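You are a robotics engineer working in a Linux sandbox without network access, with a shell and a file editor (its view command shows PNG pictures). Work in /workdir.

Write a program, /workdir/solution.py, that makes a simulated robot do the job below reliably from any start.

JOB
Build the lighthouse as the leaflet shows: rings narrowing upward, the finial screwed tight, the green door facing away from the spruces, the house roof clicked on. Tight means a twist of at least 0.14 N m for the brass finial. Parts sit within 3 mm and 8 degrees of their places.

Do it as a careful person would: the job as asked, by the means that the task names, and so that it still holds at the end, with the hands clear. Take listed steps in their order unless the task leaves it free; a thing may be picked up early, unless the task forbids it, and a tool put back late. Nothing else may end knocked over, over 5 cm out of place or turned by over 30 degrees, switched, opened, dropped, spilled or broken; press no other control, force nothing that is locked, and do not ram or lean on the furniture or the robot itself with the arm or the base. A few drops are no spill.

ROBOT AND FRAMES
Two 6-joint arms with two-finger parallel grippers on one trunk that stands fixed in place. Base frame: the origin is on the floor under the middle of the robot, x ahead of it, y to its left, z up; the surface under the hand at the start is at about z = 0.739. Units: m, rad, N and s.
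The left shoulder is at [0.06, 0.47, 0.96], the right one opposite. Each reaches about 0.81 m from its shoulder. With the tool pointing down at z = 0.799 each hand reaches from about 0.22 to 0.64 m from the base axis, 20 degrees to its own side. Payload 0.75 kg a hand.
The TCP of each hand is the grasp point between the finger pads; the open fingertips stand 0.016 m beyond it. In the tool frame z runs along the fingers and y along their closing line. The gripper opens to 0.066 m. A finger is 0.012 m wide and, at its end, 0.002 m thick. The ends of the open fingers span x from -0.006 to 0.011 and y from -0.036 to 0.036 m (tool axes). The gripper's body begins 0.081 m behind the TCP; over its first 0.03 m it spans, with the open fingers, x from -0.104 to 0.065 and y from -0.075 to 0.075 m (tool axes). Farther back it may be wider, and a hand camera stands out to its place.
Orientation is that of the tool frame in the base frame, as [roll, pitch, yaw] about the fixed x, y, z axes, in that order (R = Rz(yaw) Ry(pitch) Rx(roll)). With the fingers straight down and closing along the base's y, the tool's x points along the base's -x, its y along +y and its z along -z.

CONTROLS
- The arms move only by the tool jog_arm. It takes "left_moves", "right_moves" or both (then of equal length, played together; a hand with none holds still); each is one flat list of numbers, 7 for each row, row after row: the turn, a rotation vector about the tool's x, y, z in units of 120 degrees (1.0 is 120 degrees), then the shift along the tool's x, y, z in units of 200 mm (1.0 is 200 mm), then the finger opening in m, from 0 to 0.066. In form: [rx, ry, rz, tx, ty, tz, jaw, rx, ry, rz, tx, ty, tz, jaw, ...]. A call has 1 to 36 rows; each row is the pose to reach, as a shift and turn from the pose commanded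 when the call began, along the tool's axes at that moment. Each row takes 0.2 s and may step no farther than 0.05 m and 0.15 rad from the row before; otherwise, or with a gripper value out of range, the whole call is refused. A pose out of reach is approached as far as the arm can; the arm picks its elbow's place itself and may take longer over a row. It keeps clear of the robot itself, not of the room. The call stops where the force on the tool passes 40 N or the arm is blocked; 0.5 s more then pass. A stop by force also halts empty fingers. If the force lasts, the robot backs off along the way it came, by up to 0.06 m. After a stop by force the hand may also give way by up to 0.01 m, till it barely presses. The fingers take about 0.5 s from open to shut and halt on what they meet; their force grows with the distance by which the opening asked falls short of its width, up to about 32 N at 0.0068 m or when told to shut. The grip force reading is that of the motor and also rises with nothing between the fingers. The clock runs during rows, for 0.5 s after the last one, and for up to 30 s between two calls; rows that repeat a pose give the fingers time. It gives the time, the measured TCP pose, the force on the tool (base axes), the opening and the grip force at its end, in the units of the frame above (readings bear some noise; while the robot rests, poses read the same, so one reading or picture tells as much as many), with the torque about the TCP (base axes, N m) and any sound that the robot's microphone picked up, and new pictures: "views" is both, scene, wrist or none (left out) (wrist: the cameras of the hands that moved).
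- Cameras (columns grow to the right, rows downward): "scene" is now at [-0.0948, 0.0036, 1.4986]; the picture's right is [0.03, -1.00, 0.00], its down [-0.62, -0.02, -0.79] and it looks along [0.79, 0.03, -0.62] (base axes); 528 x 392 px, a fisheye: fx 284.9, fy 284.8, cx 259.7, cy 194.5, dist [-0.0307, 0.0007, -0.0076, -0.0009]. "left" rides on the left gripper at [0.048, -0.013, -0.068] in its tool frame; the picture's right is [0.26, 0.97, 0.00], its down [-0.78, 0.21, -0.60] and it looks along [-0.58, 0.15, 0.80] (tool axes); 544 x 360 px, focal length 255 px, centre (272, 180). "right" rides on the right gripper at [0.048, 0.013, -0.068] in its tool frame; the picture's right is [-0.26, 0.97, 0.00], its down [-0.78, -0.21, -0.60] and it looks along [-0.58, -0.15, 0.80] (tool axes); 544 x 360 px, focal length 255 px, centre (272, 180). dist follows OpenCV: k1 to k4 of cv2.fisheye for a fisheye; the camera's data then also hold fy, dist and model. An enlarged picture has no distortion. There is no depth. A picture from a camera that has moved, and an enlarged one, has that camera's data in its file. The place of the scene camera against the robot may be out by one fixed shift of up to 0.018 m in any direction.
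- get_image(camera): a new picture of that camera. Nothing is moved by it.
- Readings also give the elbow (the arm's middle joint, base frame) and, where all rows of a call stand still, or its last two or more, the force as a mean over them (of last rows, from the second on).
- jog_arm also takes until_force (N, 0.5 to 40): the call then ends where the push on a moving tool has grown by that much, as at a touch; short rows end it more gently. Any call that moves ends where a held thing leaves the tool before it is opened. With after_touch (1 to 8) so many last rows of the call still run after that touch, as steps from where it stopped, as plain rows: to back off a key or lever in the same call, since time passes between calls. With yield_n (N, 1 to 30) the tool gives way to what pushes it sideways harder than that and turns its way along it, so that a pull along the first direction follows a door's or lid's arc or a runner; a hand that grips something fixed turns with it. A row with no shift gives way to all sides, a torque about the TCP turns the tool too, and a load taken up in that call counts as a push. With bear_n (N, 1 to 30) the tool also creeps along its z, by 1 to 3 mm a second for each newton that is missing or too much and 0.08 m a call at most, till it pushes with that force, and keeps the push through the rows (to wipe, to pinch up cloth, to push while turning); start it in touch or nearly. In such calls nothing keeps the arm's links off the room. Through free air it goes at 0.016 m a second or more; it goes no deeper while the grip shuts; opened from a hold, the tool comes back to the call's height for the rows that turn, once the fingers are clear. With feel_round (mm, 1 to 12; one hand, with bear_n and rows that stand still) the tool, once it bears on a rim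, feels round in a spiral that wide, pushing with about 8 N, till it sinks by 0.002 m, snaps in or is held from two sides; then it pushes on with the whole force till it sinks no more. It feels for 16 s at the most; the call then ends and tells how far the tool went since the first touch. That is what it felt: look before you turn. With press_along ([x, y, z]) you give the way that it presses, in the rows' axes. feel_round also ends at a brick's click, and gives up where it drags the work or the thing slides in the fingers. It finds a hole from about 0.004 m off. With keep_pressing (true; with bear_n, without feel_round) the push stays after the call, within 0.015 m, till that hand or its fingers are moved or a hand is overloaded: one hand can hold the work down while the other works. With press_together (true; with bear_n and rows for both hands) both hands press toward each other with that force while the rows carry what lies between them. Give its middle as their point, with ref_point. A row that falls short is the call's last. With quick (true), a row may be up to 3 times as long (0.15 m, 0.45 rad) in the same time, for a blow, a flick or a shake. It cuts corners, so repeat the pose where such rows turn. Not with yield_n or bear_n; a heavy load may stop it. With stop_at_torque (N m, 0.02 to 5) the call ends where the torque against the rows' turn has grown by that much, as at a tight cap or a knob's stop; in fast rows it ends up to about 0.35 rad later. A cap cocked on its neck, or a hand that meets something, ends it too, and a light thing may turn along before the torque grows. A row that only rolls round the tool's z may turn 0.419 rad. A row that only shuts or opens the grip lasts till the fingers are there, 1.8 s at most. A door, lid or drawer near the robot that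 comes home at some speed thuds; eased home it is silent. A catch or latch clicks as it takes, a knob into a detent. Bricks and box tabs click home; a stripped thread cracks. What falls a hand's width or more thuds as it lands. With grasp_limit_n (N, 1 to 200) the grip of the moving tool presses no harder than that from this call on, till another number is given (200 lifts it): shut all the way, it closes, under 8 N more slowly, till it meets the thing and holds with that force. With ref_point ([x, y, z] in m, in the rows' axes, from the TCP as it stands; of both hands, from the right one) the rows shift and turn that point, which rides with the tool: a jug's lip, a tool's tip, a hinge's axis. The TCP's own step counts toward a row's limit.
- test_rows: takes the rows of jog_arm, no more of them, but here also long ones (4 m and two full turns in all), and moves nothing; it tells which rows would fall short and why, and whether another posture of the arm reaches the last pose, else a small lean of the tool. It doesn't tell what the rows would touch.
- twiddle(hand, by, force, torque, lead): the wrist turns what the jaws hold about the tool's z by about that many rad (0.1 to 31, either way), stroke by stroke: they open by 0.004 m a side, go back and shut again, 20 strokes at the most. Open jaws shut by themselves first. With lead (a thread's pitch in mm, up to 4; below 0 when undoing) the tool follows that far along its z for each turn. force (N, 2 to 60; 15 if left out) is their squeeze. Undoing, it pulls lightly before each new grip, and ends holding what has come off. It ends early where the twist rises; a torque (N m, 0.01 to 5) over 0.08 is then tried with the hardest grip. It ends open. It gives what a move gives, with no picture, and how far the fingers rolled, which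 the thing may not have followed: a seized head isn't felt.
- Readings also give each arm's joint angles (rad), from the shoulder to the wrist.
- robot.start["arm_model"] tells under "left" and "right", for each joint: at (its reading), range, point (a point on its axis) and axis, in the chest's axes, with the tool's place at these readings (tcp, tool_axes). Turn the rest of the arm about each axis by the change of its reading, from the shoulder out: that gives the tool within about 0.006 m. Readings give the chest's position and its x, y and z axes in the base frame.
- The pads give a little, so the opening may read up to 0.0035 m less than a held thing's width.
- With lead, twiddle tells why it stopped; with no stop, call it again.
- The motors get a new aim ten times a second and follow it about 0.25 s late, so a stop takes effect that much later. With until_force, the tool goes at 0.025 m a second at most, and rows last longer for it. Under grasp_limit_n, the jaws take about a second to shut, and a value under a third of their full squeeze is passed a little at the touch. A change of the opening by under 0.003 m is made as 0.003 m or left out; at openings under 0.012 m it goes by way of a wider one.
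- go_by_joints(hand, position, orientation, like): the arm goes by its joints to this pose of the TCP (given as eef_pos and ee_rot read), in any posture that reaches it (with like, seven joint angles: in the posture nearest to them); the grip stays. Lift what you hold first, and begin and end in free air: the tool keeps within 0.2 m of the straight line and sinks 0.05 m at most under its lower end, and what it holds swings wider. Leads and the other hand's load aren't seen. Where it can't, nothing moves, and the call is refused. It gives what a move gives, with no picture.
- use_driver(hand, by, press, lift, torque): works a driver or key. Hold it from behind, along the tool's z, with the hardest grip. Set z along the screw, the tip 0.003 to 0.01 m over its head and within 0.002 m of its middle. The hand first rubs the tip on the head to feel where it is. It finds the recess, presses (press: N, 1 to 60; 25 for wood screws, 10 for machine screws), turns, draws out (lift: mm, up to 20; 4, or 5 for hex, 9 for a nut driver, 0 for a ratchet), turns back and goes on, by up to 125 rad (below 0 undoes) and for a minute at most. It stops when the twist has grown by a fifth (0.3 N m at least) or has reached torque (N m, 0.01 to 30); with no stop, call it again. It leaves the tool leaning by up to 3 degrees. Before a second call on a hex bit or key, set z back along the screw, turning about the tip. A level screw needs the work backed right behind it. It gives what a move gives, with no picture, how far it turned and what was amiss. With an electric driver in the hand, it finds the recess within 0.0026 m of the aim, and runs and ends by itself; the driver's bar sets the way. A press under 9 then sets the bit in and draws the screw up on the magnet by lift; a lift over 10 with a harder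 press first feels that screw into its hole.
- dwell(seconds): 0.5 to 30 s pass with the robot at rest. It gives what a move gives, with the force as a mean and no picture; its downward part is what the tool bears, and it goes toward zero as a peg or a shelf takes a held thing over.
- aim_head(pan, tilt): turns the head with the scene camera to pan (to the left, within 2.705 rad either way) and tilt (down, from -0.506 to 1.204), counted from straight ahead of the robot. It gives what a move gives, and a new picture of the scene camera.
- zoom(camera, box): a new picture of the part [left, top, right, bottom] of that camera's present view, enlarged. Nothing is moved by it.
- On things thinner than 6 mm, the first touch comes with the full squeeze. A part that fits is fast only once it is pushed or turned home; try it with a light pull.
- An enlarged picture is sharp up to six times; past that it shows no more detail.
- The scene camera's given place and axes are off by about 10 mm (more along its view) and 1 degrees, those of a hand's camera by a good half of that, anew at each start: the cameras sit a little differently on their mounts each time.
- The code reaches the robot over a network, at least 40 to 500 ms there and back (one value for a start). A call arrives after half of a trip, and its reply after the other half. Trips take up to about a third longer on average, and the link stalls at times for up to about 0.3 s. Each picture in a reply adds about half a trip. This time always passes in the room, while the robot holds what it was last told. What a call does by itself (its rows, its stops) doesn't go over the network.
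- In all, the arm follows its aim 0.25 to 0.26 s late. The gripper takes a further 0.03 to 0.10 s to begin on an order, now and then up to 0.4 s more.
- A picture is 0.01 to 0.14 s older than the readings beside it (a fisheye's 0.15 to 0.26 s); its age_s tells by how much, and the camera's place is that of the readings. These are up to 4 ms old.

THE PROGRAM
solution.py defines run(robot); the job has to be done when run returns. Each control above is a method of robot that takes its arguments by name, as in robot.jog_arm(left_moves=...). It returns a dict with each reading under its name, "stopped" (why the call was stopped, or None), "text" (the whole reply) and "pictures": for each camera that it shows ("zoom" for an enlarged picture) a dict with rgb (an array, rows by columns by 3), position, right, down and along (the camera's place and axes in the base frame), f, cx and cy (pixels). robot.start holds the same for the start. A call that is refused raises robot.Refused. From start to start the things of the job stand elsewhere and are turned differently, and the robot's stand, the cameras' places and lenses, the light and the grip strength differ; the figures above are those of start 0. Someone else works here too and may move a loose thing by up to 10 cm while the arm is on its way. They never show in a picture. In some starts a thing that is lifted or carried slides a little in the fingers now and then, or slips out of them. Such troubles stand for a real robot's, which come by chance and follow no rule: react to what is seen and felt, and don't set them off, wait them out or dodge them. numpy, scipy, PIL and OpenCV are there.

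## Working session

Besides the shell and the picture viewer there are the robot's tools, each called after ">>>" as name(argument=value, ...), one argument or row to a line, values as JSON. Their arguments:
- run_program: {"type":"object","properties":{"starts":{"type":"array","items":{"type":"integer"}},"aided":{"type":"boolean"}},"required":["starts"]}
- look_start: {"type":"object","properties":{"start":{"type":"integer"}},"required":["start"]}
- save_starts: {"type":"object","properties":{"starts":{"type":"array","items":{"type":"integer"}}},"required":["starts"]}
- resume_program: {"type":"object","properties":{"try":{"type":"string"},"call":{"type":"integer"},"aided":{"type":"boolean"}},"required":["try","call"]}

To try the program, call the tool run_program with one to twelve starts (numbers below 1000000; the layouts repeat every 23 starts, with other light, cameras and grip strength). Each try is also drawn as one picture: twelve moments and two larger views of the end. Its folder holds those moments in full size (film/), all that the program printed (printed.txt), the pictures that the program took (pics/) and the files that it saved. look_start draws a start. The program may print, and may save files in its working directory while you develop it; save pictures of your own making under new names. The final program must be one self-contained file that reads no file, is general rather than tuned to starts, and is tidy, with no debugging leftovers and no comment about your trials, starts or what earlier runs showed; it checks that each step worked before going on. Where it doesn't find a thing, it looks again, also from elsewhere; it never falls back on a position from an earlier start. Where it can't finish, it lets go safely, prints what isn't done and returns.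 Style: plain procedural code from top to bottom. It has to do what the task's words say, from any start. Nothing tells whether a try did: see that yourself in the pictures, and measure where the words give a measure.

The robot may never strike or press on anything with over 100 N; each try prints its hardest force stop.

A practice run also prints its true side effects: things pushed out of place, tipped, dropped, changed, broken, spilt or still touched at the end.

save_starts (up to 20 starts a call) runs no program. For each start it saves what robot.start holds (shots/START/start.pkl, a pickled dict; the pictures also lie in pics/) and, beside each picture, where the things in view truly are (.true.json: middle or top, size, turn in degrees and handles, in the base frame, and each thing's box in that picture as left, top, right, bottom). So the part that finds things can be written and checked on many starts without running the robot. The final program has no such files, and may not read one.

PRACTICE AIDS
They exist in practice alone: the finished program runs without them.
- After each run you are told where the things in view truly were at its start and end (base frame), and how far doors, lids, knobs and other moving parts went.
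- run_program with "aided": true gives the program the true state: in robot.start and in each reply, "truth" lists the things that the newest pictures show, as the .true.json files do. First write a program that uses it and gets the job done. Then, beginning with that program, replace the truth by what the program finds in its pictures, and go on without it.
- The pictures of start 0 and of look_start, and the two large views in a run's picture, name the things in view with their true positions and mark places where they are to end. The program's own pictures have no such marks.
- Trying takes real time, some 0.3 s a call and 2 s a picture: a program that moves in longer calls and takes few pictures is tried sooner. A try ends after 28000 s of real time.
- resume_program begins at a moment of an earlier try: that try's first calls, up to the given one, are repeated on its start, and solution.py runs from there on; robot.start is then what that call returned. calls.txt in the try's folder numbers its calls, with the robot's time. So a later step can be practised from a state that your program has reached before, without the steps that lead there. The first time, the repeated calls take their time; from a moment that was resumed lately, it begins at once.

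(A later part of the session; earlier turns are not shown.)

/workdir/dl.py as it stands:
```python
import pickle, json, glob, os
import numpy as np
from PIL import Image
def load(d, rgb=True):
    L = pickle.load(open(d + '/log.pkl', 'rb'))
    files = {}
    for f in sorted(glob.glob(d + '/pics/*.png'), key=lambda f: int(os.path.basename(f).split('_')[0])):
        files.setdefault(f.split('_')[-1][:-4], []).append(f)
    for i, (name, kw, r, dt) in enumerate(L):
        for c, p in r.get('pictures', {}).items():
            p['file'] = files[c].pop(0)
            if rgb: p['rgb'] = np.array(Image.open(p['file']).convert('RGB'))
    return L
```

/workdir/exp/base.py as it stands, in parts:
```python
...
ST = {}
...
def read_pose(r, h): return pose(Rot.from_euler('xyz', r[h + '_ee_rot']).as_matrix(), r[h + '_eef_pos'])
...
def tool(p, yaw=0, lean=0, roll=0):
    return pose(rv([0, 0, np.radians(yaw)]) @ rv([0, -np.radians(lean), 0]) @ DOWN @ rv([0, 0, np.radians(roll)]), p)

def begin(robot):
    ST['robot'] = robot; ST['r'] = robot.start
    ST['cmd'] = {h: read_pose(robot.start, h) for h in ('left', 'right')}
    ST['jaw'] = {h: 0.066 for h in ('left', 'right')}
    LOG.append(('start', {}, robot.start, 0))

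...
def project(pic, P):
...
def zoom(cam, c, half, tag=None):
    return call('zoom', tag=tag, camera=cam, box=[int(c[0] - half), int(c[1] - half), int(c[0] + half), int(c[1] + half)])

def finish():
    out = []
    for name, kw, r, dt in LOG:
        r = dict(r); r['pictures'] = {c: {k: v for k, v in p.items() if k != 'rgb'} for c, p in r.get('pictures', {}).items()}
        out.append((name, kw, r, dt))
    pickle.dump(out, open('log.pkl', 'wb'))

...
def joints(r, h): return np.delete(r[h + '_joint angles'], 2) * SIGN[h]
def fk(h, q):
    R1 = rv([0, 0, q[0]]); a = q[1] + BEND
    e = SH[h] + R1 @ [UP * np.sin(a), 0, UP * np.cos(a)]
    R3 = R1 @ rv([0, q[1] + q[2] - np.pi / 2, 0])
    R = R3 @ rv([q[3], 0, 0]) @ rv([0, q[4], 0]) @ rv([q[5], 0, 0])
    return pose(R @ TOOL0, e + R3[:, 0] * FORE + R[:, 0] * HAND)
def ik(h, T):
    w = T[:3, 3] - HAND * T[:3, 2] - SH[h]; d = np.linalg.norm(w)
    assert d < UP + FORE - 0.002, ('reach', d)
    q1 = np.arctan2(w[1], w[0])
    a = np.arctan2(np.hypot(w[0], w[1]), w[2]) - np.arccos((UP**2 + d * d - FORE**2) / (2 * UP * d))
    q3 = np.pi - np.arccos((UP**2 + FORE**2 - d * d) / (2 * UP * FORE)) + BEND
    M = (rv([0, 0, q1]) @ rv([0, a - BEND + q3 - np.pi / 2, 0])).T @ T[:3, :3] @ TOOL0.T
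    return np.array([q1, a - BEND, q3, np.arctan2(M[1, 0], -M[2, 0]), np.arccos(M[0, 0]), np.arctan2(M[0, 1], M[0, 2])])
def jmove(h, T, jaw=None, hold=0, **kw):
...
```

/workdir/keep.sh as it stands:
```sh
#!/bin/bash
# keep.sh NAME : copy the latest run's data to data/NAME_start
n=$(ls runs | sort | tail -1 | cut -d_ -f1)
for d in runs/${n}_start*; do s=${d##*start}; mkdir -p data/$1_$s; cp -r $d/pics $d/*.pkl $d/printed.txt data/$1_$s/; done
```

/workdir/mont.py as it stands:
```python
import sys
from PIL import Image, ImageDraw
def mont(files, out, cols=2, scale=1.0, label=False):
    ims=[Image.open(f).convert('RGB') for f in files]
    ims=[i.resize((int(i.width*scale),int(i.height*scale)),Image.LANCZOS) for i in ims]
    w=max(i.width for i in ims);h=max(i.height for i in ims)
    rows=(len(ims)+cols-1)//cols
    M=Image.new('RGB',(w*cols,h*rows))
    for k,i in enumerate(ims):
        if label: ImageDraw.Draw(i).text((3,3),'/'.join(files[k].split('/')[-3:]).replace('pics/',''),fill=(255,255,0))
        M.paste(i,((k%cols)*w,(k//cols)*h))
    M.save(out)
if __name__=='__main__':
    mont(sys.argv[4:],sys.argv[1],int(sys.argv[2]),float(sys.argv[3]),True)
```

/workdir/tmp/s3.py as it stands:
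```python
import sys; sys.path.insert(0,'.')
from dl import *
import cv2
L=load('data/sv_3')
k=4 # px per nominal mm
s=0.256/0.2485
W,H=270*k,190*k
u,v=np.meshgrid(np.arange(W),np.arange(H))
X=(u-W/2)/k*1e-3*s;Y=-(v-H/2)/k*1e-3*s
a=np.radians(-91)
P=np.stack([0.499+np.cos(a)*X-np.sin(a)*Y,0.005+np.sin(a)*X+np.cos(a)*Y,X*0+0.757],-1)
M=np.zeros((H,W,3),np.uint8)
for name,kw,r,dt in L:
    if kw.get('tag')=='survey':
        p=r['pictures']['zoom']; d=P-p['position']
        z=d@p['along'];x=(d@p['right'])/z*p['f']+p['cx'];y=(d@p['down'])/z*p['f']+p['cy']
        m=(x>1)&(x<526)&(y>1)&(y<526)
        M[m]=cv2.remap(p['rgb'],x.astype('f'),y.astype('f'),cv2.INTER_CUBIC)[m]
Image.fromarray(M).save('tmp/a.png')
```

>>> run_program(
  starts=[3,7],
  aided=true,
)

```text
start 3: the program ran to its end; ended at 235 s after 146 calls; force stops 0; side effects: none; picture: runs/006_start3/film.png
truly, at the start (base frame, m): granite ledge middle [0.499, 0.005, 0.852], turned -91.0 degrees; tower plinth middle [0.419, 0.213, 0.763], turned 71.0 degrees; large red ring middle [0.54, 0.294, 0.767], turned -88.0 degrees; large white ring middle [0.442, 0.384, 0.767], turned -180.0 degrees; medium red ring middle [0.604, 0.216, 0.767], turned 113.0 degrees; medium white ring middle [0.453, 0.291, 0.767], turned -88.0 degrees; small red ring middle [0.657, 0.392, 0.767], turned -57.0 degrees; small white ring middle [0.499, 0.203, 0.767], turned -128.0 degrees; railed gallery middle [0.538, 0.378, 0.767], turned -88.0 degrees; amber lens middle [0.402, -0.365, 0.751], turned -10.0 degrees; lantern window middle [0.398, -0.305, 0.753], turned -82.0 degrees; lantern dome middle [0.631, 0.324, 0.767], turned 90.0 degrees; keeper house middle [0.585, -0.176, 0.775],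 turned 38.0 degrees; brick chimney middle [0.395, -0.401, 0.756], turned 85.0 degrees; oil shed middle [0.678, -0.448, 0.754], turned -76.0 degrees; toy spruce middle [0.418, -0.176, 0.776], turned 145.0 degrees
truly, at the end (base frame, m): granite ledge middle [0.499, 0.005, 0.852], turned -91.0 degrees; tower plinth middle [0.419, 0.213, 0.763], turned 71.0 degrees; large red ring middle [0.54, 0.294, 0.767], turned -88.0 degrees; large white ring middle [0.442, 0.384, 0.767], turned -180.0 degrees; medium red ring middle [0.604, 0.216, 0.767], turned 113.0 degrees; medium white ring middle [0.453, 0.291, 0.767], turned -88.0 degrees; small red ring middle [0.657, 0.392, 0.767], turned -57.0 degrees; small white ring middle [0.499, 0.203, 0.767], turned -128.0 degrees; railed gallery middle [0.538, 0.378, 0.767], turned -88.0 degrees; amber lens middle [0.402, -0.365, 0.751], turned -10.0 degrees; lantern window middle [0.398, -0.305, 0.753], turned -82.0 degrees; lantern dome middle [0.631, 0.324, 0.767], turned 90.0 degrees; keeper house middle [0.585, -0.176, 0.775], turned 38.0 degrees; oil shed middle [0.678, -0.448, 0.754], turned -76.0 degrees; toy spruce middle [0.418, -0.176, 0.776], turned 145.0 degrees; toy spruce middle [0.658, -0.257, 0.782], turned -88.0 degrees
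.  -0.1] dq mrad [ -3.9   7.  -12.6   3.8   8.8  -9.2] F [2.4, 1.3, 0.1] gap 0.066
ax0 -2 t 146.1 err mm [ 1.8  0.4 -2. ] dq mrad [ -3.2  11.1 -13.5   3.9   7.5  -8.5] F [2.4, 1.8, 0.7] gap 0.066
ax0 -2 t 147.4 err mm [ 1.3  0.4 -4.4] dq mrad [ -2.7  16.1 -14.5   4.5   8.5  -8.3] F [2.1, 3.0, -0.3] gap 0.066
ax1 2 t 148.7 err mm [ 0.  -0.8 -4.3] dq mrad [-2.4  9.9 -3.7  4.5  4.  -7.9] F [-0.8, -0.8, -0.4] gap 0.066
ax1 2 t 150.1 err mm [-0.4 -1.5 -3.8] dq mrad [ -3.5   5.1   3.3   6.6  -0.6 -10. ] F [-1.5, -2.1, -0.3] gap 0.066
ax1 2 t 151.4 err mm [-0.4 -1.5 -1.8] dq mrad [-3.3  0.6  4.6  6.2 -0.4 -9.6] F [-2.5, -4.1, -0.9] gap 0.066
ax1 2 t 152.7 err mm [-0.3 -1.6  0.7] dq mrad [-3.3 -5.1  6.4  5.2 -0.5 -7.2] F [-3.7, -4.0, -0.4] gap 0.066
ax1 2 t 154.1 err mm [ 0.3 -1.5  2.9] dq mrad [-3.8 -8.   4.4  4.9  1.6 -7.7] F [-3.7, -4.5, -0.7] gap 0.066
ax1 -2 t 155.4 err mm [0.3 0.6 2.9] dq mrad [-1.1 -2.6 -5.5  4.4  6.  -4.8] F [-2.0, -2.6, 0.4] gap 0.066
ax1 -2 t 156.7 err mm [0.  1.9 1.4] dq mrad [  1.    3.2 -10.7   4.4   7.5  -2.7] F [1.5, 2.9, 1.3] gap 0.066
ax1 -2 t 158.0 err mm [-1.   1.8 -1.7] dq mrad [ 2.1  7.5 -8.2  4.8  5.6 -1.8] F [0.9, 2.4, 1.5] gap 0.066
ax1 -2 t 159.4 err mm [-1.1  1.2 -4.2] dq mrad [ 2.  12.2 -8.3  3.3  6.3 -1. ] F [3.1, 2.8, 0.6] gap 0.066
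ax1 -2 t 160.7 err mm [-1.8  0.5 -8.1] dq mrad [ 1.7 18.3 -6.1  4.3  5.  -1.6] F [3.0, 3.0, 0.2] gap 0.066
ax2 2 t 162.1 err mm [ -1.6   0.3 -10.1] dq mrad [ 1.2 20.8 -3.4  4.3 -0.2 -2.1] F [1.4, 2.5, -0.9] gap 0.066
ax2 2 t 163.4 err mm [ -2.   -0.6 -12.4] dq mrad [ 0.7 22.4  1.6  3.9 -3.7 -4.2] F [1.4, 0.6, -1.0] gap 0.066
ax2 2 t 164.7 err mm [ -2.5  -1.2 -14.3] dq mrad [ 0.7 25.9  1.3  3.6 -0.9 -4. ] F [0.8, 1.4, -0.8] gap 0.066
ax2 2 t 166.1 err mm [ -3.2  -1.9 -16.2] dq mrad [ 1.1 26.8  6.2  2.6 -3.5 -3. ] F [-0.1, 0.7, -1.5] gap 0.066
ax2 2 t 167.4 err mm [ -4.1  -2.7 -18.8] dq mrad [ 1.  30.3  8.4  3.5 -2.3 -3.4] F [1.4, 0.0, -2.1] gap 0.066
ax2 -2 t 168.7 err mm [ -4.1  -2.7 -16.8] dq mrad [ 1.  27.9  5.6  3.6  2.9 -3.6] F [1.0, 1.1, -1.6] gap 0.066
ax2 -2 t 170.0 err mm [ -3.8  -2.4 -14.7] dq mrad [ 1.1 25.6  2.6  3.4  6.3 -3.5] F [0.3, 0.9, -0.6] gap 0.066
ax2 -2 t 171.3 err mm [ -2.8  -1.6 -12.3] dq mrad [ 0.7 21.8  1.7  3.5  2.9 -4. ] F [1.8, 2.3, -0.8] gap 0.066
ax2 -2 t 172.7 err mm [ -2.2  -0.5 -10.3] dq mrad [ 1.5 20.9 -3.5  2.8  5.  -3. ] F [2.4, 2.8, -0.4] gap 0.066
ax2 -2 t 174.0 err mm [-1.4  0.2 -8.2] dq mrad [ 1.  18.7 -6.4  3.6  5.  -4. ] F [2.5, 4.1, 0.9] gap 0.066

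start 7: the program ran to its end; ended at 239 s after 146 calls; force stops 0; side effects: none; picture: runs/006_start7/film.png
truly, at the start (base frame, m): granite ledge middle [0.493, -0.015, 0.846], turned -86.0 degrees; tower plinth middle [0.437, 0.174, 0.762], turned 111.0 degrees; large red ring middle [0.484, 0.274, 0.766], turned 10.0 degrees; large white ring middle [0.423, 0.381, 0.766], turned 162.0 degrees; medium red ring middle [0.629, 0.154, 0.761], turned -9.0 degrees; medium white ring middle [0.379, 0.261, 0.749], turned 102.0 degrees; small red ring middle [0.63, 0.389, 0.766], turned 153.0 degrees; small white ring middle [0.534, 0.163, 0.766], turned 142.0 degrees; railed gallery middle [0.501, 0.367, 0.765], turned 96.0 degrees; amber lens middle [0.462, -0.334, 0.767], turned 153.0 degrees; lantern window middle [0.437, -0.283, 0.769], turned 37.0 degrees; lantern dome middle [0.572, 0.297, 0.765], turned -33.0 degrees; keeper house middle [0.532, -0.216, 0.773], turned 76.0 degrees; brick chimney middle [0.383, -0.282, 0.755], turned 180.0 degrees; oil shed middle [0.639, -0.391, 0.773], turned -30.0 degrees; toy spruce middle [0.652, -0.16, 0.774], turned 90.0 degrees
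truly, at the end (base frame, m): granite ledge middle [0.493, -0.015, 0.846], turned -86.0 degrees; tower plinth middle [0.437, 0.174, 0.762], turned 111.0 degrees; large red ring middle [0.484, 0.274, 0.766], turned 10.0 degrees; large white ring middle [0.423, 0.381, 0.766], turned 162.0 degrees; medium red ring middle [0.629, 0.154, 0.761], turned -9.0 degrees; medium white ring middle [0.379, 0.261, 0.749], turned 102.0 degrees; small red ring middle [0.63, 0.389, 0.766], turned 153.0 degrees; small white ring middle [0.534, 0.163, 0.766], turned 142.0 degrees; railed gallery middle [0.501, 0.367, 0.765], turned 96.0 degrees; amber lens middle [0.462, -0.334, 0.767], turned 153.0 degrees; lantern window middle [0.437, -0.283, 0.769], turned 37.0 degrees; lantern dome middle [0.572, 0.297, 0.765], turned -33.0 degrees; keeper house middle [0.532, -0.216, 0.773], turned 76.0 degrees; brick chimney middle [0.383, -0.282, 0.755], turned 180.0 degrees; oil shed middle [0.639, -0.391, 0.773], turned -30.0 degrees; toy spruce middle [0.652, -0.16, 0.774], turned 90.0 degrees
.8] F [3.0, 2.6, 0.6] gap 0.0659
ax0 -2 t 151.2 err mm [ 1.2  0.6 -4.8] dq mrad [ -2.1  19.5 -19.7   4.   14.4  -2.5] F [3.1, 3.0, 0.3] gap 0.0659
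ax0 -2 t 152.6 err mm [ 1.2 -0.3 -7.3] dq mrad [ -3.6  23.6 -18.7   5.   14.2  -4.4] F [3.5, 4.7, 0.7] gap 0.0659
ax1 2 t 153.9 err mm [-0.1 -1.1 -7.1] dq mrad [-2.8 18.2 -9.9  4.9 10.7 -3.5] F [0.6, 0.3, -0.5] gap 0.0659
ax1 2 t 155.3 err mm [-0.7 -2.4 -7.3] dq mrad [-3.7 13.8 -1.2  5.1  6.5 -4.4] F [-0.5, -1.2, -0.5] gap 0.0659
ax1 2 t 156.6 err mm [-0.3 -1.3 -4.2] dq mrad [-3.1  7.6 -0.1  6.   2.4 -4.3] F [-2.3, -3.7, -0.3] gap 0.0659
ax1 2 t 158.0 err mm [-0.5 -0.5 -1.2] dq mrad [-1.5  2.2 -0.5  4.9  3.2 -2.3] F [-3.4, -3.9, -1.0] gap 0.0659
ax1 2 t 159.3 err mm [-0.3 -0.8  0.5] dq mrad [-2.4 -2.8  3.1  5.6  0.5 -3.5] F [-2.7, -5.0, -0.6] gap 0.0659
ax1 -2 t 160.7 err mm [-0.3  1.2  0.5] dq mrad [ 0.3  2.4 -6.2  5.2  4.7 -0.8] F [-2.3, -2.4, 0.4] gap 0.0659
ax1 -2 t 162.1 err mm [ 0.   2.8 -0. ] dq mrad [  2.3   7.9 -14.4   3.6   7.6   1.9] F [2.6, 2.3, 1.5] gap 0.0659
ax1 -2 t 163.4 err mm [-0.8  3.  -2.8] dq mrad [  3.5  13.8 -15.7   4.3   9.    2.8] F [2.4, 3.3, 0.6] gap 0.0659
ax1 -2 t 164.7 err mm [-0.3  2.5 -4.9] dq mrad [  2.5  19.6 -19.3   3.4  12.    0.4] F [2.6, 3.0, 1.6] gap 0.0659
ax1 -2 t 166.1 err mm [-0.8  2.  -7.5] dq mrad [  2.4  23.6 -17.8   3.9  11.5   1.1] F [3.6, 3.4, -1.3] gap 0.0659
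ax2 2 t 167.5 err mm [-0.9  1.9 -9.6] dq mrad [  2.4  25.8 -14.2   3.8   5.7   1.3] F [4.4, 3.8, 0.0] gap 0.0659
ax2 2 t 168.8 err mm [ -1.4   1.2 -12.4] dq mrad [ 2.5 27.7 -7.9  2.8 -0.4  2. ] F [4.2, 4.2, -0.8] gap 0.0659
ax2 2 t 170.2 err mm [ -1.2  -0.  -14.3] dq mrad [ 0.7 30.7 -7.1  2.9  0.8 -0.7] F [2.8, 3.1, -1.0] gap 0.0659
ax2 2 t 171.5 err mm [ -1.9  -0.6 -16.3] dq mrad [ 0.7 33.2 -5.   3.3  1.2 -0.8] F [1.6, 2.3, -2.2] gap 0.0659
ax2 2 t 172.9 err mm [ -2.6  -1.  -17.6] dq mrad [ 1.4 34.6 -3.4  2.6  2.2  0.3] F [0.5, 1.2, -2.1] gap 0.0659
ax2 -2 t 174.2 err mm [ -2.6  -1.  -15.6] dq mrad [ 1.4 32.3 -6.2  2.7  7.4  0.1] F [0.3, -0.2, -1.2] gap 0.0659
ax2 -2 t 175.6 err mm [ -2.2  -0.7 -13.5] dq mrad [ 1.4 28.9 -7.1  2.2  7.8  0.3] F [2.0, 2.4, -0.5] gap 0.0659
ax2 -2 t 177.0 err mm [ -1.5  -0.3 -11.6] dq mrad [  0.3  27.1 -10.4   4.5   9.6  -2.1] F [3.7, 3.0, -0.2] gap 0.0659
ax2 -2 t 178.3 err mm [-1.   0.2 -9.8] dq mrad [ 1.  23.6 -9.9  2.   6.8  0.8] F [4.2, 3.2, -0.2] gap 0.0659
ax2 -2 t 179.7 err mm [-1.   0.2 -8.2] dq mrad [  1.1  21.  -10.8   1.9   9.3   0.8] F [3.6, 4.0, -0.4] gap 0.0659
```

View /workdir/tmp/a.png

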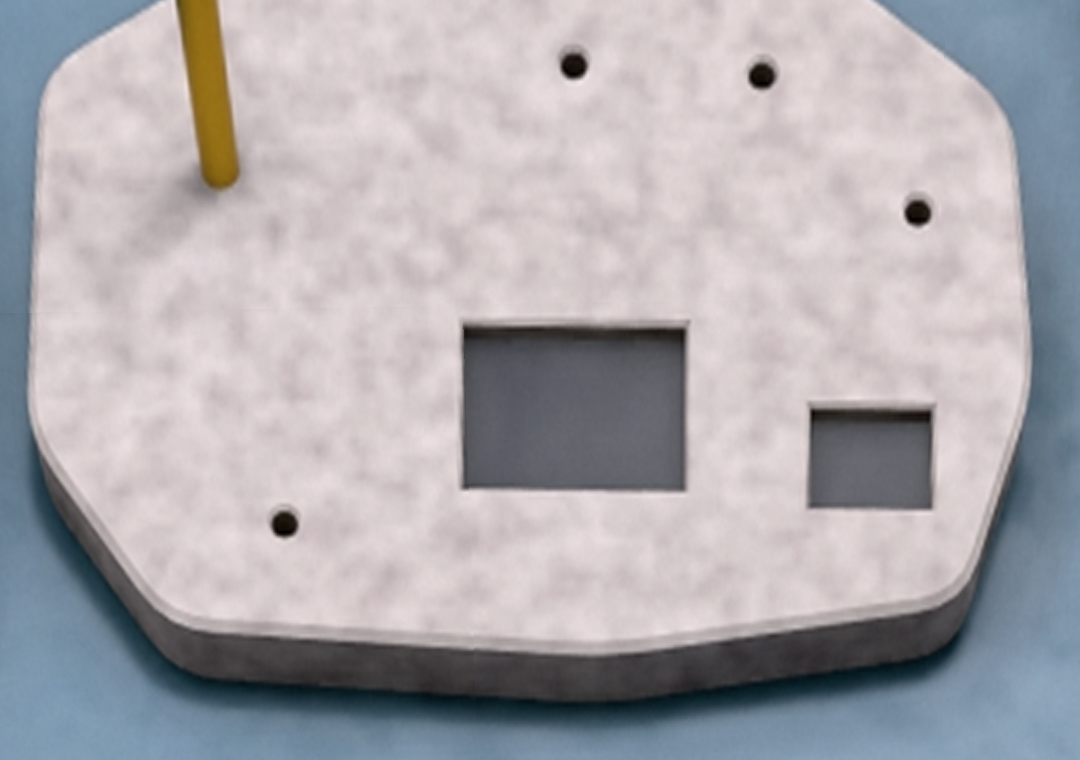

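```bash
cd /workdir; ./keep.sh e4; python3 - <<'EOF'
import json,numpy as np
from scipy.optimize import linprog
S=[{t['name']:t for t in json.load(open(f'shots/{s}/pics/000_scene.true.json'))['things']} for s in range(12)]
names=list(S[0]); A=np.array([[d[n]['size'][k] for n in names for k in range(3)] for d in S])*1e3
s=A[:,2]/220
for it in range(50):
    nom=(A*s[:,None]).sum(0)/(s*s).sum(); s=(A@nom)/(nom@nom); s*=nom[2]/220
print(np.round(s,4))
for i,n in enumerate(names): print(n,[ '%.2f-%.2f'%(((A[:,3*i+k]-.5)/s).max(),((A[:,3*i+k]+.5)/s).min()) for k in range(3)])
print('mat',np.mean([(d['large red ring']['foot_top_z'][0]-d['granite ledge']['foot_top_z'][0])/k for d,k in zip(S,s)]))
EOF
cat > exp/e5.py <<'EOF'

def peek(h, P, yaw, lean, dist=0.125, tag=None, half=95):
    sg = 1 if h == 'right' else -1
    T = tool([0, 0, 0], yaw, lean)
    T[:3, 3] = np.array(P) - T[:3, :3] @ [0.0, 0.0, dist - 0.068]
    try: ik(h, T)
    except AssertionError: print('no reach', tag); return
    U = ST['cmd'][h].copy(); 
    if np.linalg.norm(U[:2, 3] - T[:2, 3]) > 0.2:
        V = T.copy(); V[2, 3] += 0.05; jmove(h, V)
    T[2, 3] += 0.006
    pic = jmove(h, T, hold=2, views='wrist', tag='full ' + tag)['pictures'][h]
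    c = np.clip(project(pic, P), half, [544 - half, 360 - half])
    zoom(h, c, half, 'close ' + tag)

def run(robot):
    begin(robot)
    tr = {t['name']: t['centre'] for t in robot.start['truth']}
    if abs(tr['granite ledge'][0] - 0.473) < 0.001:
        for n, P in dict(finial=[0.375, -0.235, 0.75], lens=[0.37, -0.293, 0.75], chimney=[0.362, -0.356, 0.755], window=[0.329, -0.409, 0.752], shed=[0.468, -0.388, 0.773], lamp=[0.51, -0.47, 0.765], roof=[0.53, -0.33, 0.765], house=[0.485, -0.25, 0.773]).items():
            for yaw, lean in ((20, 5), (70, 35)):
                peek('right', P, yaw, lean, 0.14 if lean < 20 else 0.155, n)
        for n in ('tower plinth', 'medium white ring', 'large red ring', 'railed gallery', 'lantern dome'):
            for yaw, lean in ((-20, 15), (-60, 40)):
                peek('left', tr[n], yaw, lean, 0.15, n)
    else:
        for n, P in dict(finial=[0.32, -0.315, 0.755], chimney=[0.316, -0.353, 0.75], shed=[0.46, -0.474, 0.759], lamp=[0.475, -0.425, 0.765], spruce=[0.48, -0.13, 0.76]).items():
            for yaw, lean in ((0, 0), (90, 30)):
                peek('right', P, yaw, lean, 0.14 if lean < 20 else 0.155, n)
        peek('right', [0.47, -0.07, 0.765], 40, 10, 0.11, 'pocket')
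        peek('right', [0.47, -0.07, 0.765], 80, 10, 0.11, 'pocket')
        peek('right', [0.535, -0.06, 0.765], 40, 15, 0.11, 'hole')
        jmove('right', tool([0.35, -0.3, 0.9], 40))
        peek('left', [0.485, 0.10, 0.955], -40, 30, 0.13, 'rod')
        peek('left', [0.485, 0.10, 0.955], -80, 50, 0.13, 'rod')
    h = 'right'
    q = ik(h, tool([0.45, -0.2, 0.88], 60, 15))
    jmove(h, fk(h, q), hold=2)
    for d in [1] * 16 + [-1] * 24 + [1] * 24 + [-0.33] * 4 + [-10, -3, -0.33, -0.33, -0.33, -0.33, -0.33, -0.33, 10, 3, .33, .33, .33, .33, .33, .33]:
        q = q + d * np.array([0.0015, 0.003, -0.002, 0.002, 0.003, 0.003])
        jmove(h, fk(h, q), hold=1, tag='joint')
    finish()
EOF
cat exp/base.py exp/e5.py > solution.py
```

```text
[0.974  0.981  1.006  1.0265 0.9547 1.0208 1.0129 0.9725 0.9552 1.0093
 0.9785 1.0313]
granite ledge ['250.26-249.87', '172.47-172.79', '219.92-220.18']
tower plinth ['56.16-56.33', '56.16-56.33', '11.43-11.72']
large red ring ['52.19-52.41', '52.19-52.41', '20.31-20.38']
large white ring ['49.56-49.73', '49.56-49.73', '20.31-20.38']
medium red ring ['46.89-47.03', '46.89-47.03', '20.31-20.38']
medium white ring ['44.12-44.24', '44.12-44.24', '20.31-20.38']
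small red ring ['41.40-41.58', '41.40-41.58', '20.31-20.38']
small white ring ['38.69-39.00', '38.69-39.00', '20.31-20.38']
railed gallery ['51.19-51.43', '51.19-51.43', '19.10-19.25']
amber lens ['25.18-25.19', '25.18-25.19', '23.20-23.28']
lantern window ['32.98-32.99', '32.98-32.99', '27.15-27.21']
lantern dome ['40.65-40.97', '40.65-40.97', '19.38-19.88']
keeper house ['54.18-54.37', '38.69-39.00', '34.78-35.05']
brick chimney ['11.43-11.72', '11.43-11.72', '32.98-32.99']
oil shed ['30.07-30.11', '27.15-27.21', '35.76-36.03']
toy spruce ['27.15-27.21', '27.15-27.21', '71.75-71.83']
mat 0.01753087956614817
```

>>> run_program(
  starts=[0,2],
  aided=true,
)

```text
start 0: the program ran to its end; ended at 191 s after 137 calls; force stops 0; side effects: none; picture: runs/007_start0/film.png
truly, at the start (base frame, m): granite ledge middle [0.473, -0.054, 0.846], turned -55.0 degrees; tower plinth middle [0.434, 0.137, 0.757], turned -179.0 degrees; large red ring middle [0.559, 0.252, 0.766], turned -95.0 degrees; large white ring middle [0.437, 0.394, 0.758], turned -150.0 degrees; medium red ring middle [0.644, 0.14, 0.766], turned -137.0 degrees; medium white ring middle [0.447, 0.23, 0.766], turned 98.0 degrees; small red ring middle [0.68, 0.298, 0.766], turned 96.0 degrees; small white ring middle [0.52, 0.171, 0.766], turned -129.0 degrees; railed gallery middle [0.566, 0.331, 0.765], turned -95.0 degrees; amber lens middle [0.37, -0.293, 0.75], turned -71.0 degrees; lantern window middle [0.329, -0.409, 0.752], turned 48.0 degrees; lantern dome middle [0.677, 0.225, 0.765], turned 168.0 degrees; keeper house middle [0.485, -0.25, 0.773], turned -55.0 degrees; brick chimney middle [0.362, -0.356, 0.755], turned 102.0 degrees; oil shed middle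 [0.468, -0.388, 0.773], turned 170.0 degrees; toy spruce middle [0.608, -0.255, 0.779], turned -95.0 degrees
truly, at the end (base frame, m): granite ledge middle [0.473, -0.054, 0.846], turned -55.0 degrees; tower plinth middle [0.434, 0.137, 0.757], turned -179.0 degrees; large red ring middle [0.559, 0.252, 0.766], turned -95.0 degrees; large white ring middle [0.437, 0.394, 0.758], turned -150.0 degrees; medium red ring middle [0.644, 0.14, 0.766], turned -137.0 degrees; medium white ring middle [0.447, 0.23, 0.766], turned 98.0 degrees; small red ring middle [0.68, 0.298, 0.766], turned 96.0 degrees; small white ring middle [0.52, 0.171, 0.766], turned -129.0 degrees; railed gallery middle [0.566, 0.331, 0.765], turned -95.0 degrees; amber lens middle [0.37, -0.293, 0.75], turned -71.0 degrees; lantern window middle [0.329, -0.409, 0.752], turned 48.0 degrees; lantern dome middle [0.677, 0.225, 0.765], turned 168.0 degrees; keeper house middle [0.485, -0.25, 0.773], turned -55.0 degrees; brick chimney middle [0.362, -0.356, 0.755], turned 102.0 degrees; oil shed middle [0.468, -0.388, 0.773], turned 170.0 degrees; toy spruce middle [0.608, -0.255, 0.779], turned -95.0 degrees

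start 2: the program ran to its end; ended at 144 s after 118 calls; force stops 0; side effects: none; picture: runs/007_start2/film.png
truly, at the start (base frame, m): granite ledge middle [0.486, 0.019, 0.855], turned -69.0 degrees; tower plinth middle [0.452, 0.216, 0.768], turned -95.0 degrees; large red ring middle [0.546, 0.29, 0.772], turned -95.0 degrees; large white ring middle [0.468, 0.38, 0.772], turned -95.0 degrees; medium red ring middle [0.597, 0.22, 0.772], turned 169.0 degrees; medium white ring middle [0.46, 0.298, 0.772], turned -95.0 degrees; small red ring middle [0.649, 0.374, 0.772], turned -110.0 degrees; small white ring middle [0.538, 0.208, 0.772], turned -95.0 degrees; railed gallery middle [0.382, 0.33, 0.754], turned -23.0 degrees; amber lens middle [0.295, -0.302, 0.756], turned 52.0 degrees; lantern window middle [0.401, -0.337, 0.776], turned -104.0 degrees; lantern dome middle [0.667, 0.279, 0.772], turned -81.0 degrees; keeper house middle [0.469, -0.234, 0.78], turned 59.0 degrees; brick chimney middle [0.316, -0.353, 0.75], turned 79.0 degrees; oil shed middle [0.46, -0.474, 0.759], turned 153.0 degrees; toy spruce middle [0.609, -0.181, 0.781], turned 8.0 degrees
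truly, at the end (base frame, m): granite ledge middle [0.486, 0.019, 0.855], turned -69.0 degrees; tower plinth middle [0.452, 0.216, 0.768], turned -95.0 degrees; large red ring middle [0.546, 0.29, 0.772], turned -95.0 degrees; large white ring middle [0.468, 0.38, 0.772], turned -95.0 degrees; medium red ring middle [0.597, 0.22, 0.772], turned 169.0 degrees; medium white ring middle [0.46, 0.298, 0.772], turned -95.0 degrees; small red ring middle [0.649, 0.374, 0.772], turned -110.0 degrees; small white ring middle [0.538, 0.208, 0.772], turned -95.0 degrees; railed gallery middle [0.382, 0.33, 0.754], turned -23.0 degrees; amber lens middle [0.295, -0.302, 0.756], turned 52.0 degrees; lantern window middle [0.401, -0.337, 0.776], turned -104.0 degrees; lantern dome middle [0.667, 0.279, 0.772], turned -81.0 degrees; keeper house middle [0.469, -0.234, 0.78], turned 59.0 degrees; brick chimney middle [0.316, -0.353, 0.75], turned 79.0 degrees; oil shed middle [0.46, -0.474, 0.759], turned 153.0 degrees; toy spruce middle [0.609, -0.181, 0.781], turned 8.0 degrees
```

```bash
cd /workdir; ./keep.sh e5; python3 - <<'EOF'
from dl import *
from mont import mont
for s in (0,2):
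    L=load(f'data/e5_{s}',False)
    f=[r['pictures']['zoom']['file'] for n,kw,r,dt in L if (kw.get('tag') or '').startswith('close')]
    if s==0: mont(f[:16],'tmp/a.png',4,0.75,True); mont(f[16:],'tmp/c.png',5,0.65,True)
    else: mont(f,'tmp/b.png',4,0.75,True)
EOF
```

```text
(no output)
```

View /workdir/tmp/a.png

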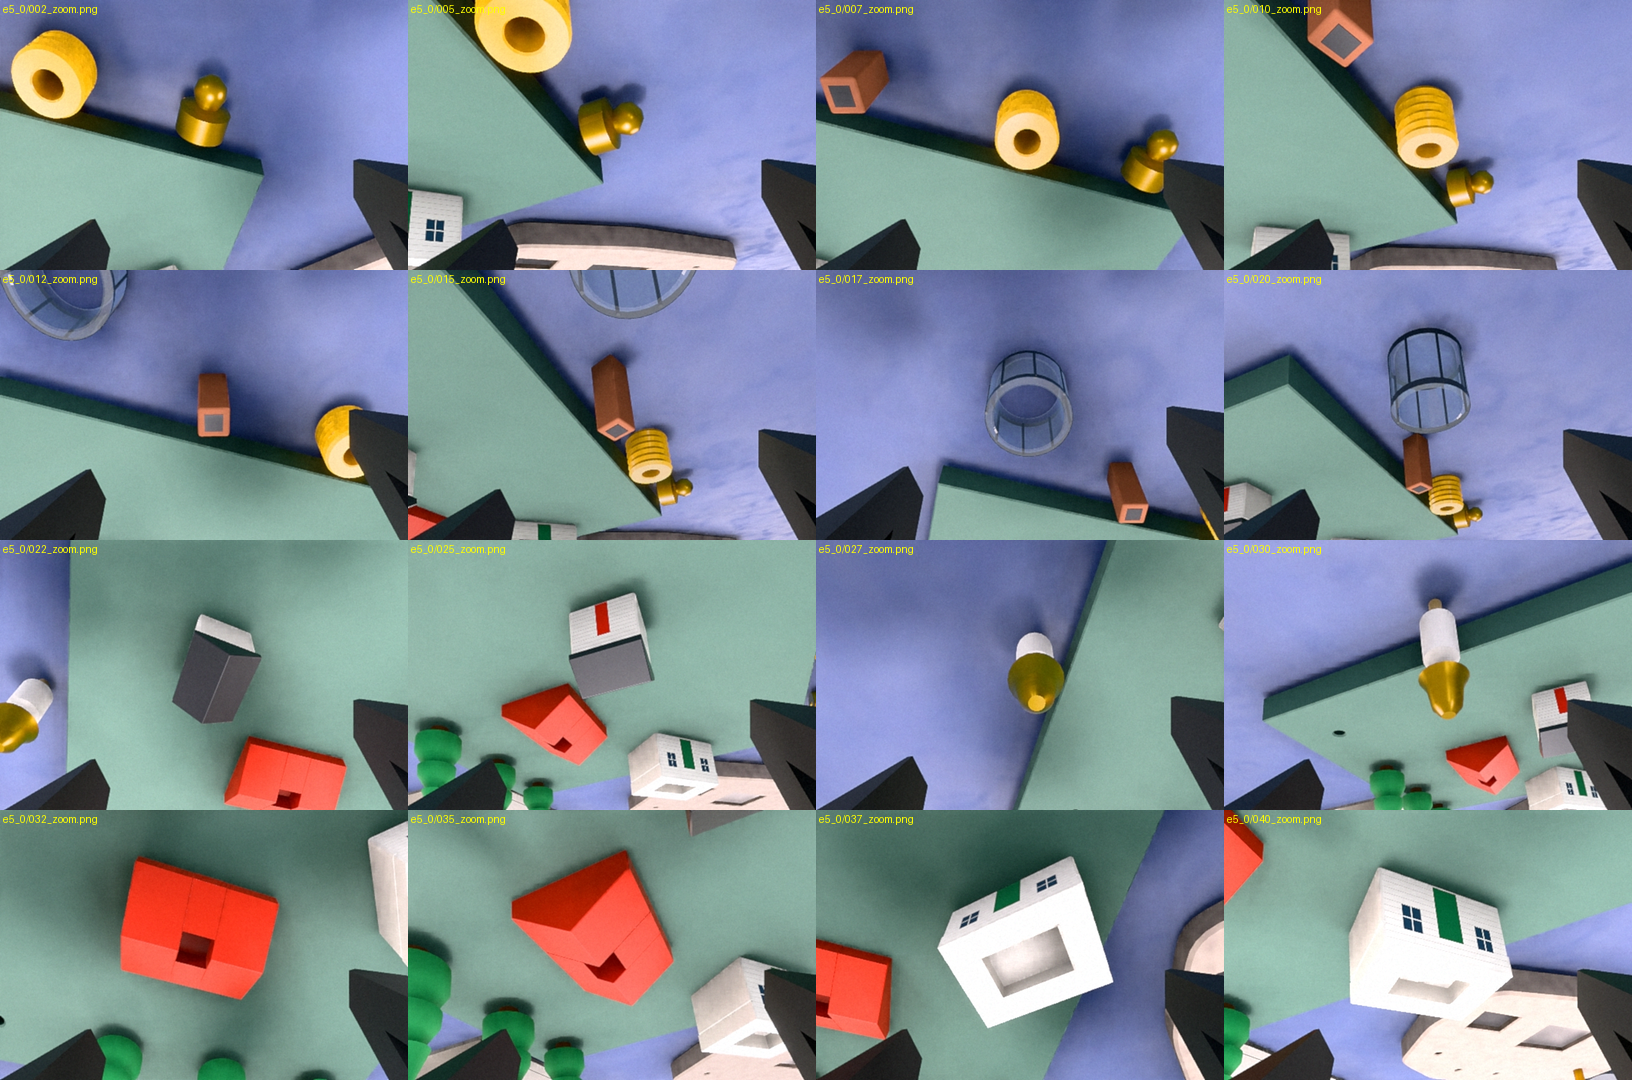

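View /workdir/tmp/b.png

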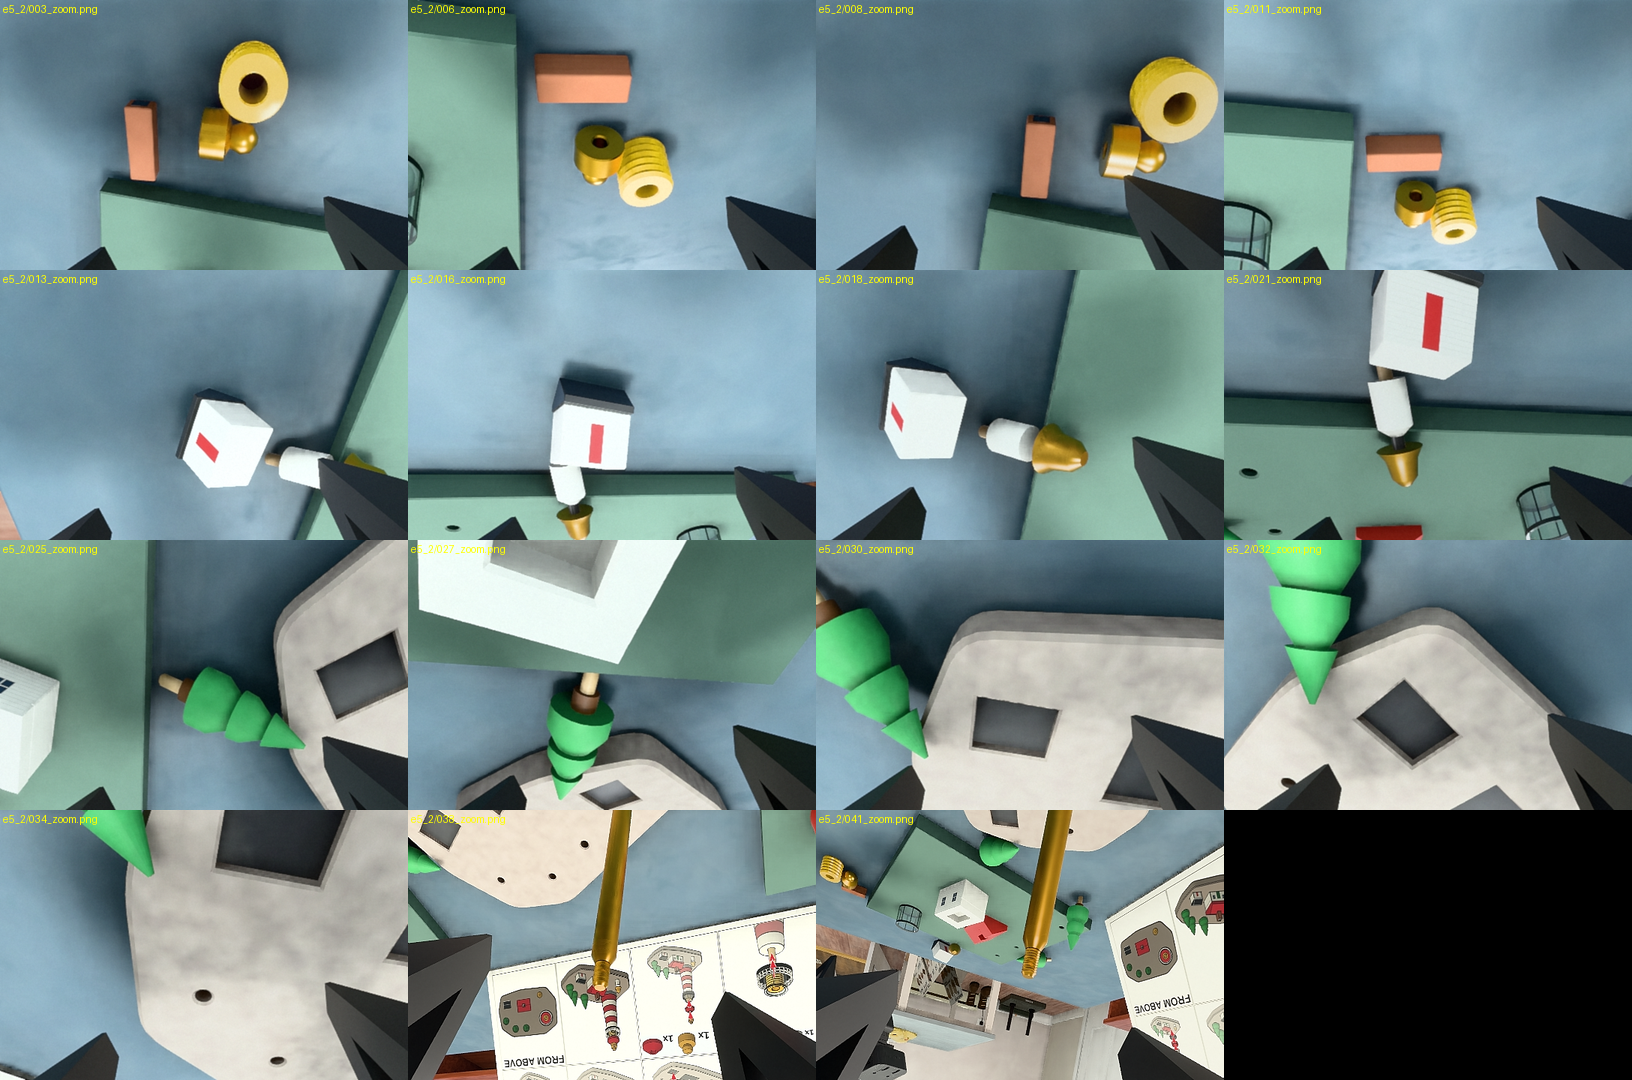

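View /workdir/tmp/c.png

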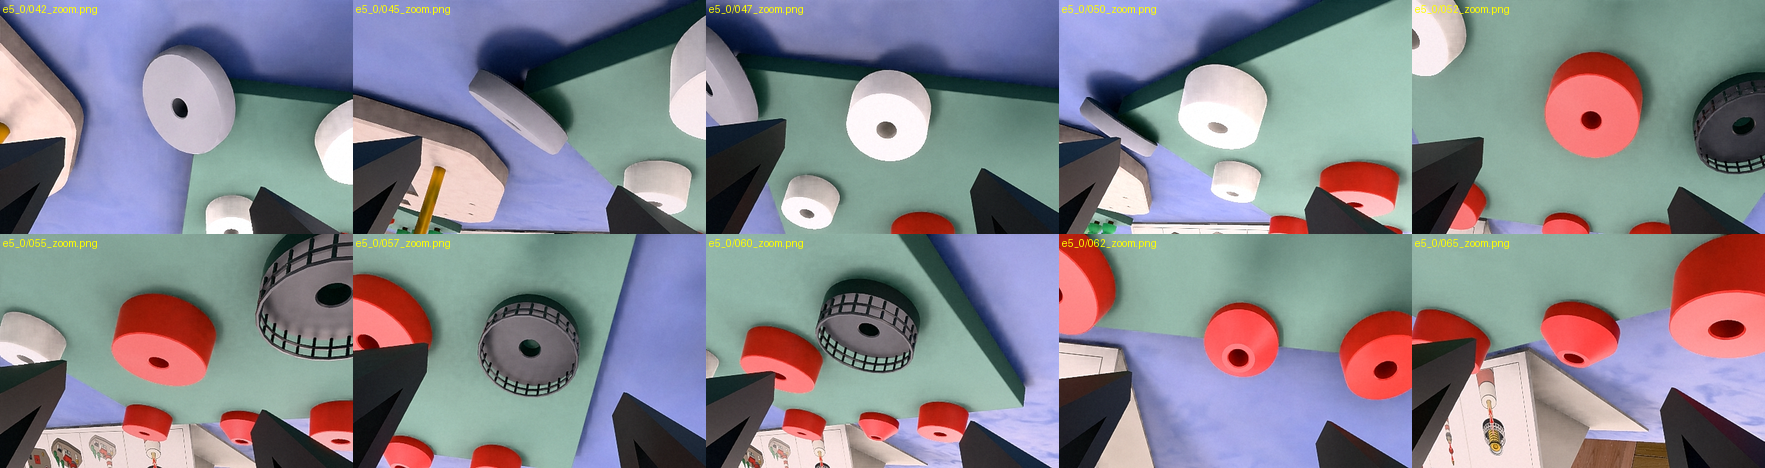

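```bash
cd /workdir
python3 - <<'EOF'
from dl import *
exec(open('exp/base.py').read())
np.set_printoptions(linewidth=250,suppress=True)
im=np.full((600,1500,3),255,np.uint8)
for row,s in enumerate((0,2)):
    L=load(f'data/e5_{s}',False)
    J=[(ik('right',kw['cmd']['right']),ik('right',read_pose(r,'right')),joints(r,'right')) for n,kw,r,dt in L if kw.get('tag')=='joint']
    c,m,j=[np.array(x)*1e3 for x in zip(*J)]
    print('ik(pose)-joint', (m-j).mean(0).round(2),(m-j).std(0).round(2))
    for k in range(6):
        x=c[:,k]-c[:,k].mean(); y=j[:,k]-c[:,k].mean(); sc=115/max(abs(x).max(),abs(y).max())
        pts=np.stack([125+250*k+x*sc,150+300*row-y*sc],1).astype(int)
        cv2.line(im,(10+250*k,265+300*row),(240+250*k,35+300*row),(200,200,200))
        cv2.polylines(im,[pts],False,(255,0,0))
        for p in pts: cv2.circle(im,tuple(map(int,p)),2,(0,0,0),-1)
        cv2.putText(im,'%.0f..%.0f'%((y-x).min(),(y-x).max()),(10+250*k,20+300*row),0,0.6,(0,0,0))
Image.fromarray(im).save('tmp/a.png')
EOF
```

```text
ik(pose)-joint [-0.11 -0.01  0.61  0.51 -1.27  0.39] [0.69 0.81 0.76 1.1  1.13 1.35]
ik(pose)-joint [-0.15 -0.13  0.47  0.76 -0.73  0.2 ] [0.67 0.55 0.89 0.99 1.12 1.19]
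```

View /workdir/tmp/a.png

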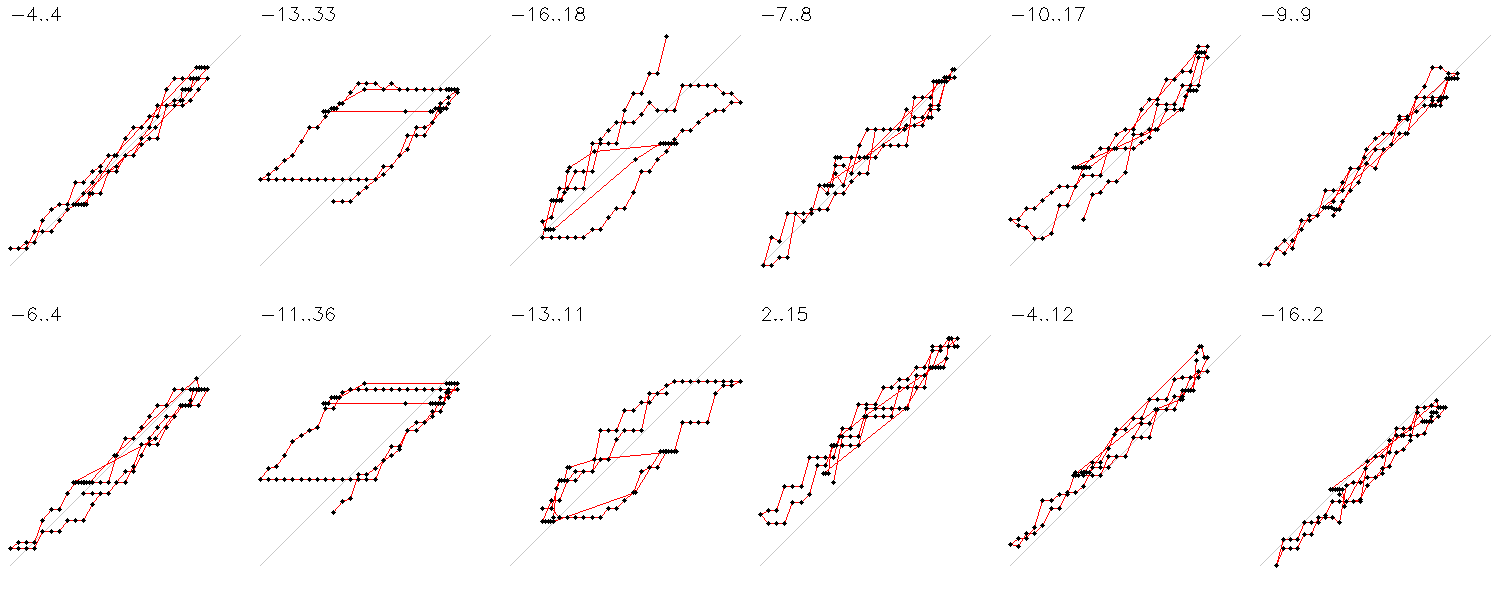

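```bash
cd /workdir; sed -i 's/0.499+np/0.517+np/; s/0.005+np/0.0075+np/; s/^k=4/k=2/' tmp/s3.py; python3 tmp/s3.py; python3 - <<'EOF'
from PIL import Image
M=Image.new('RGB',(1640,800))
M.paste(Image.open('tmp/a.png'),(0,0))
def crop(f,c,ang,w,h,k):
    i=Image.open(f).convert('RGB'); i=i.resize((int(i.width*k),int(i.height*k)),Image.BICUBIC)
    c=(c[0]*k,c[1]*k)
    return i.rotate(ang,Image.BICUBIC,center=c).crop((int(c[0]-w/2),int(c[1]-h/2),int(c[0]+w/2),int(c[1]+h/2)))
M.paste(crop('data/e5_2/pics/025_zoom.png',(309,232),24.5,720,380,3),(540,0))
M.paste(crop('data/e5_2/pics/003_zoom.png',(303,182),5,380,380,4),(1260,0))
M.paste(crop('data/e5_2/pics/021_zoom.png',(228,208),79,600,300,3),(0,400))
M.paste(crop('data/e5_2/pics/041_zoom.png',(293,180),100,520,200,4),(600,400))
M.paste(crop('data/e5_2/pics/027_zoom.png',(236,200),100,520,200,5),(600,600))
M.paste(crop('data/e5_0/pics/020_zoom.png',(273,146),176,440,400,2.7),(1130,400))
M.save('tmp/a.png')
EOF
```

```text
(no output)
```

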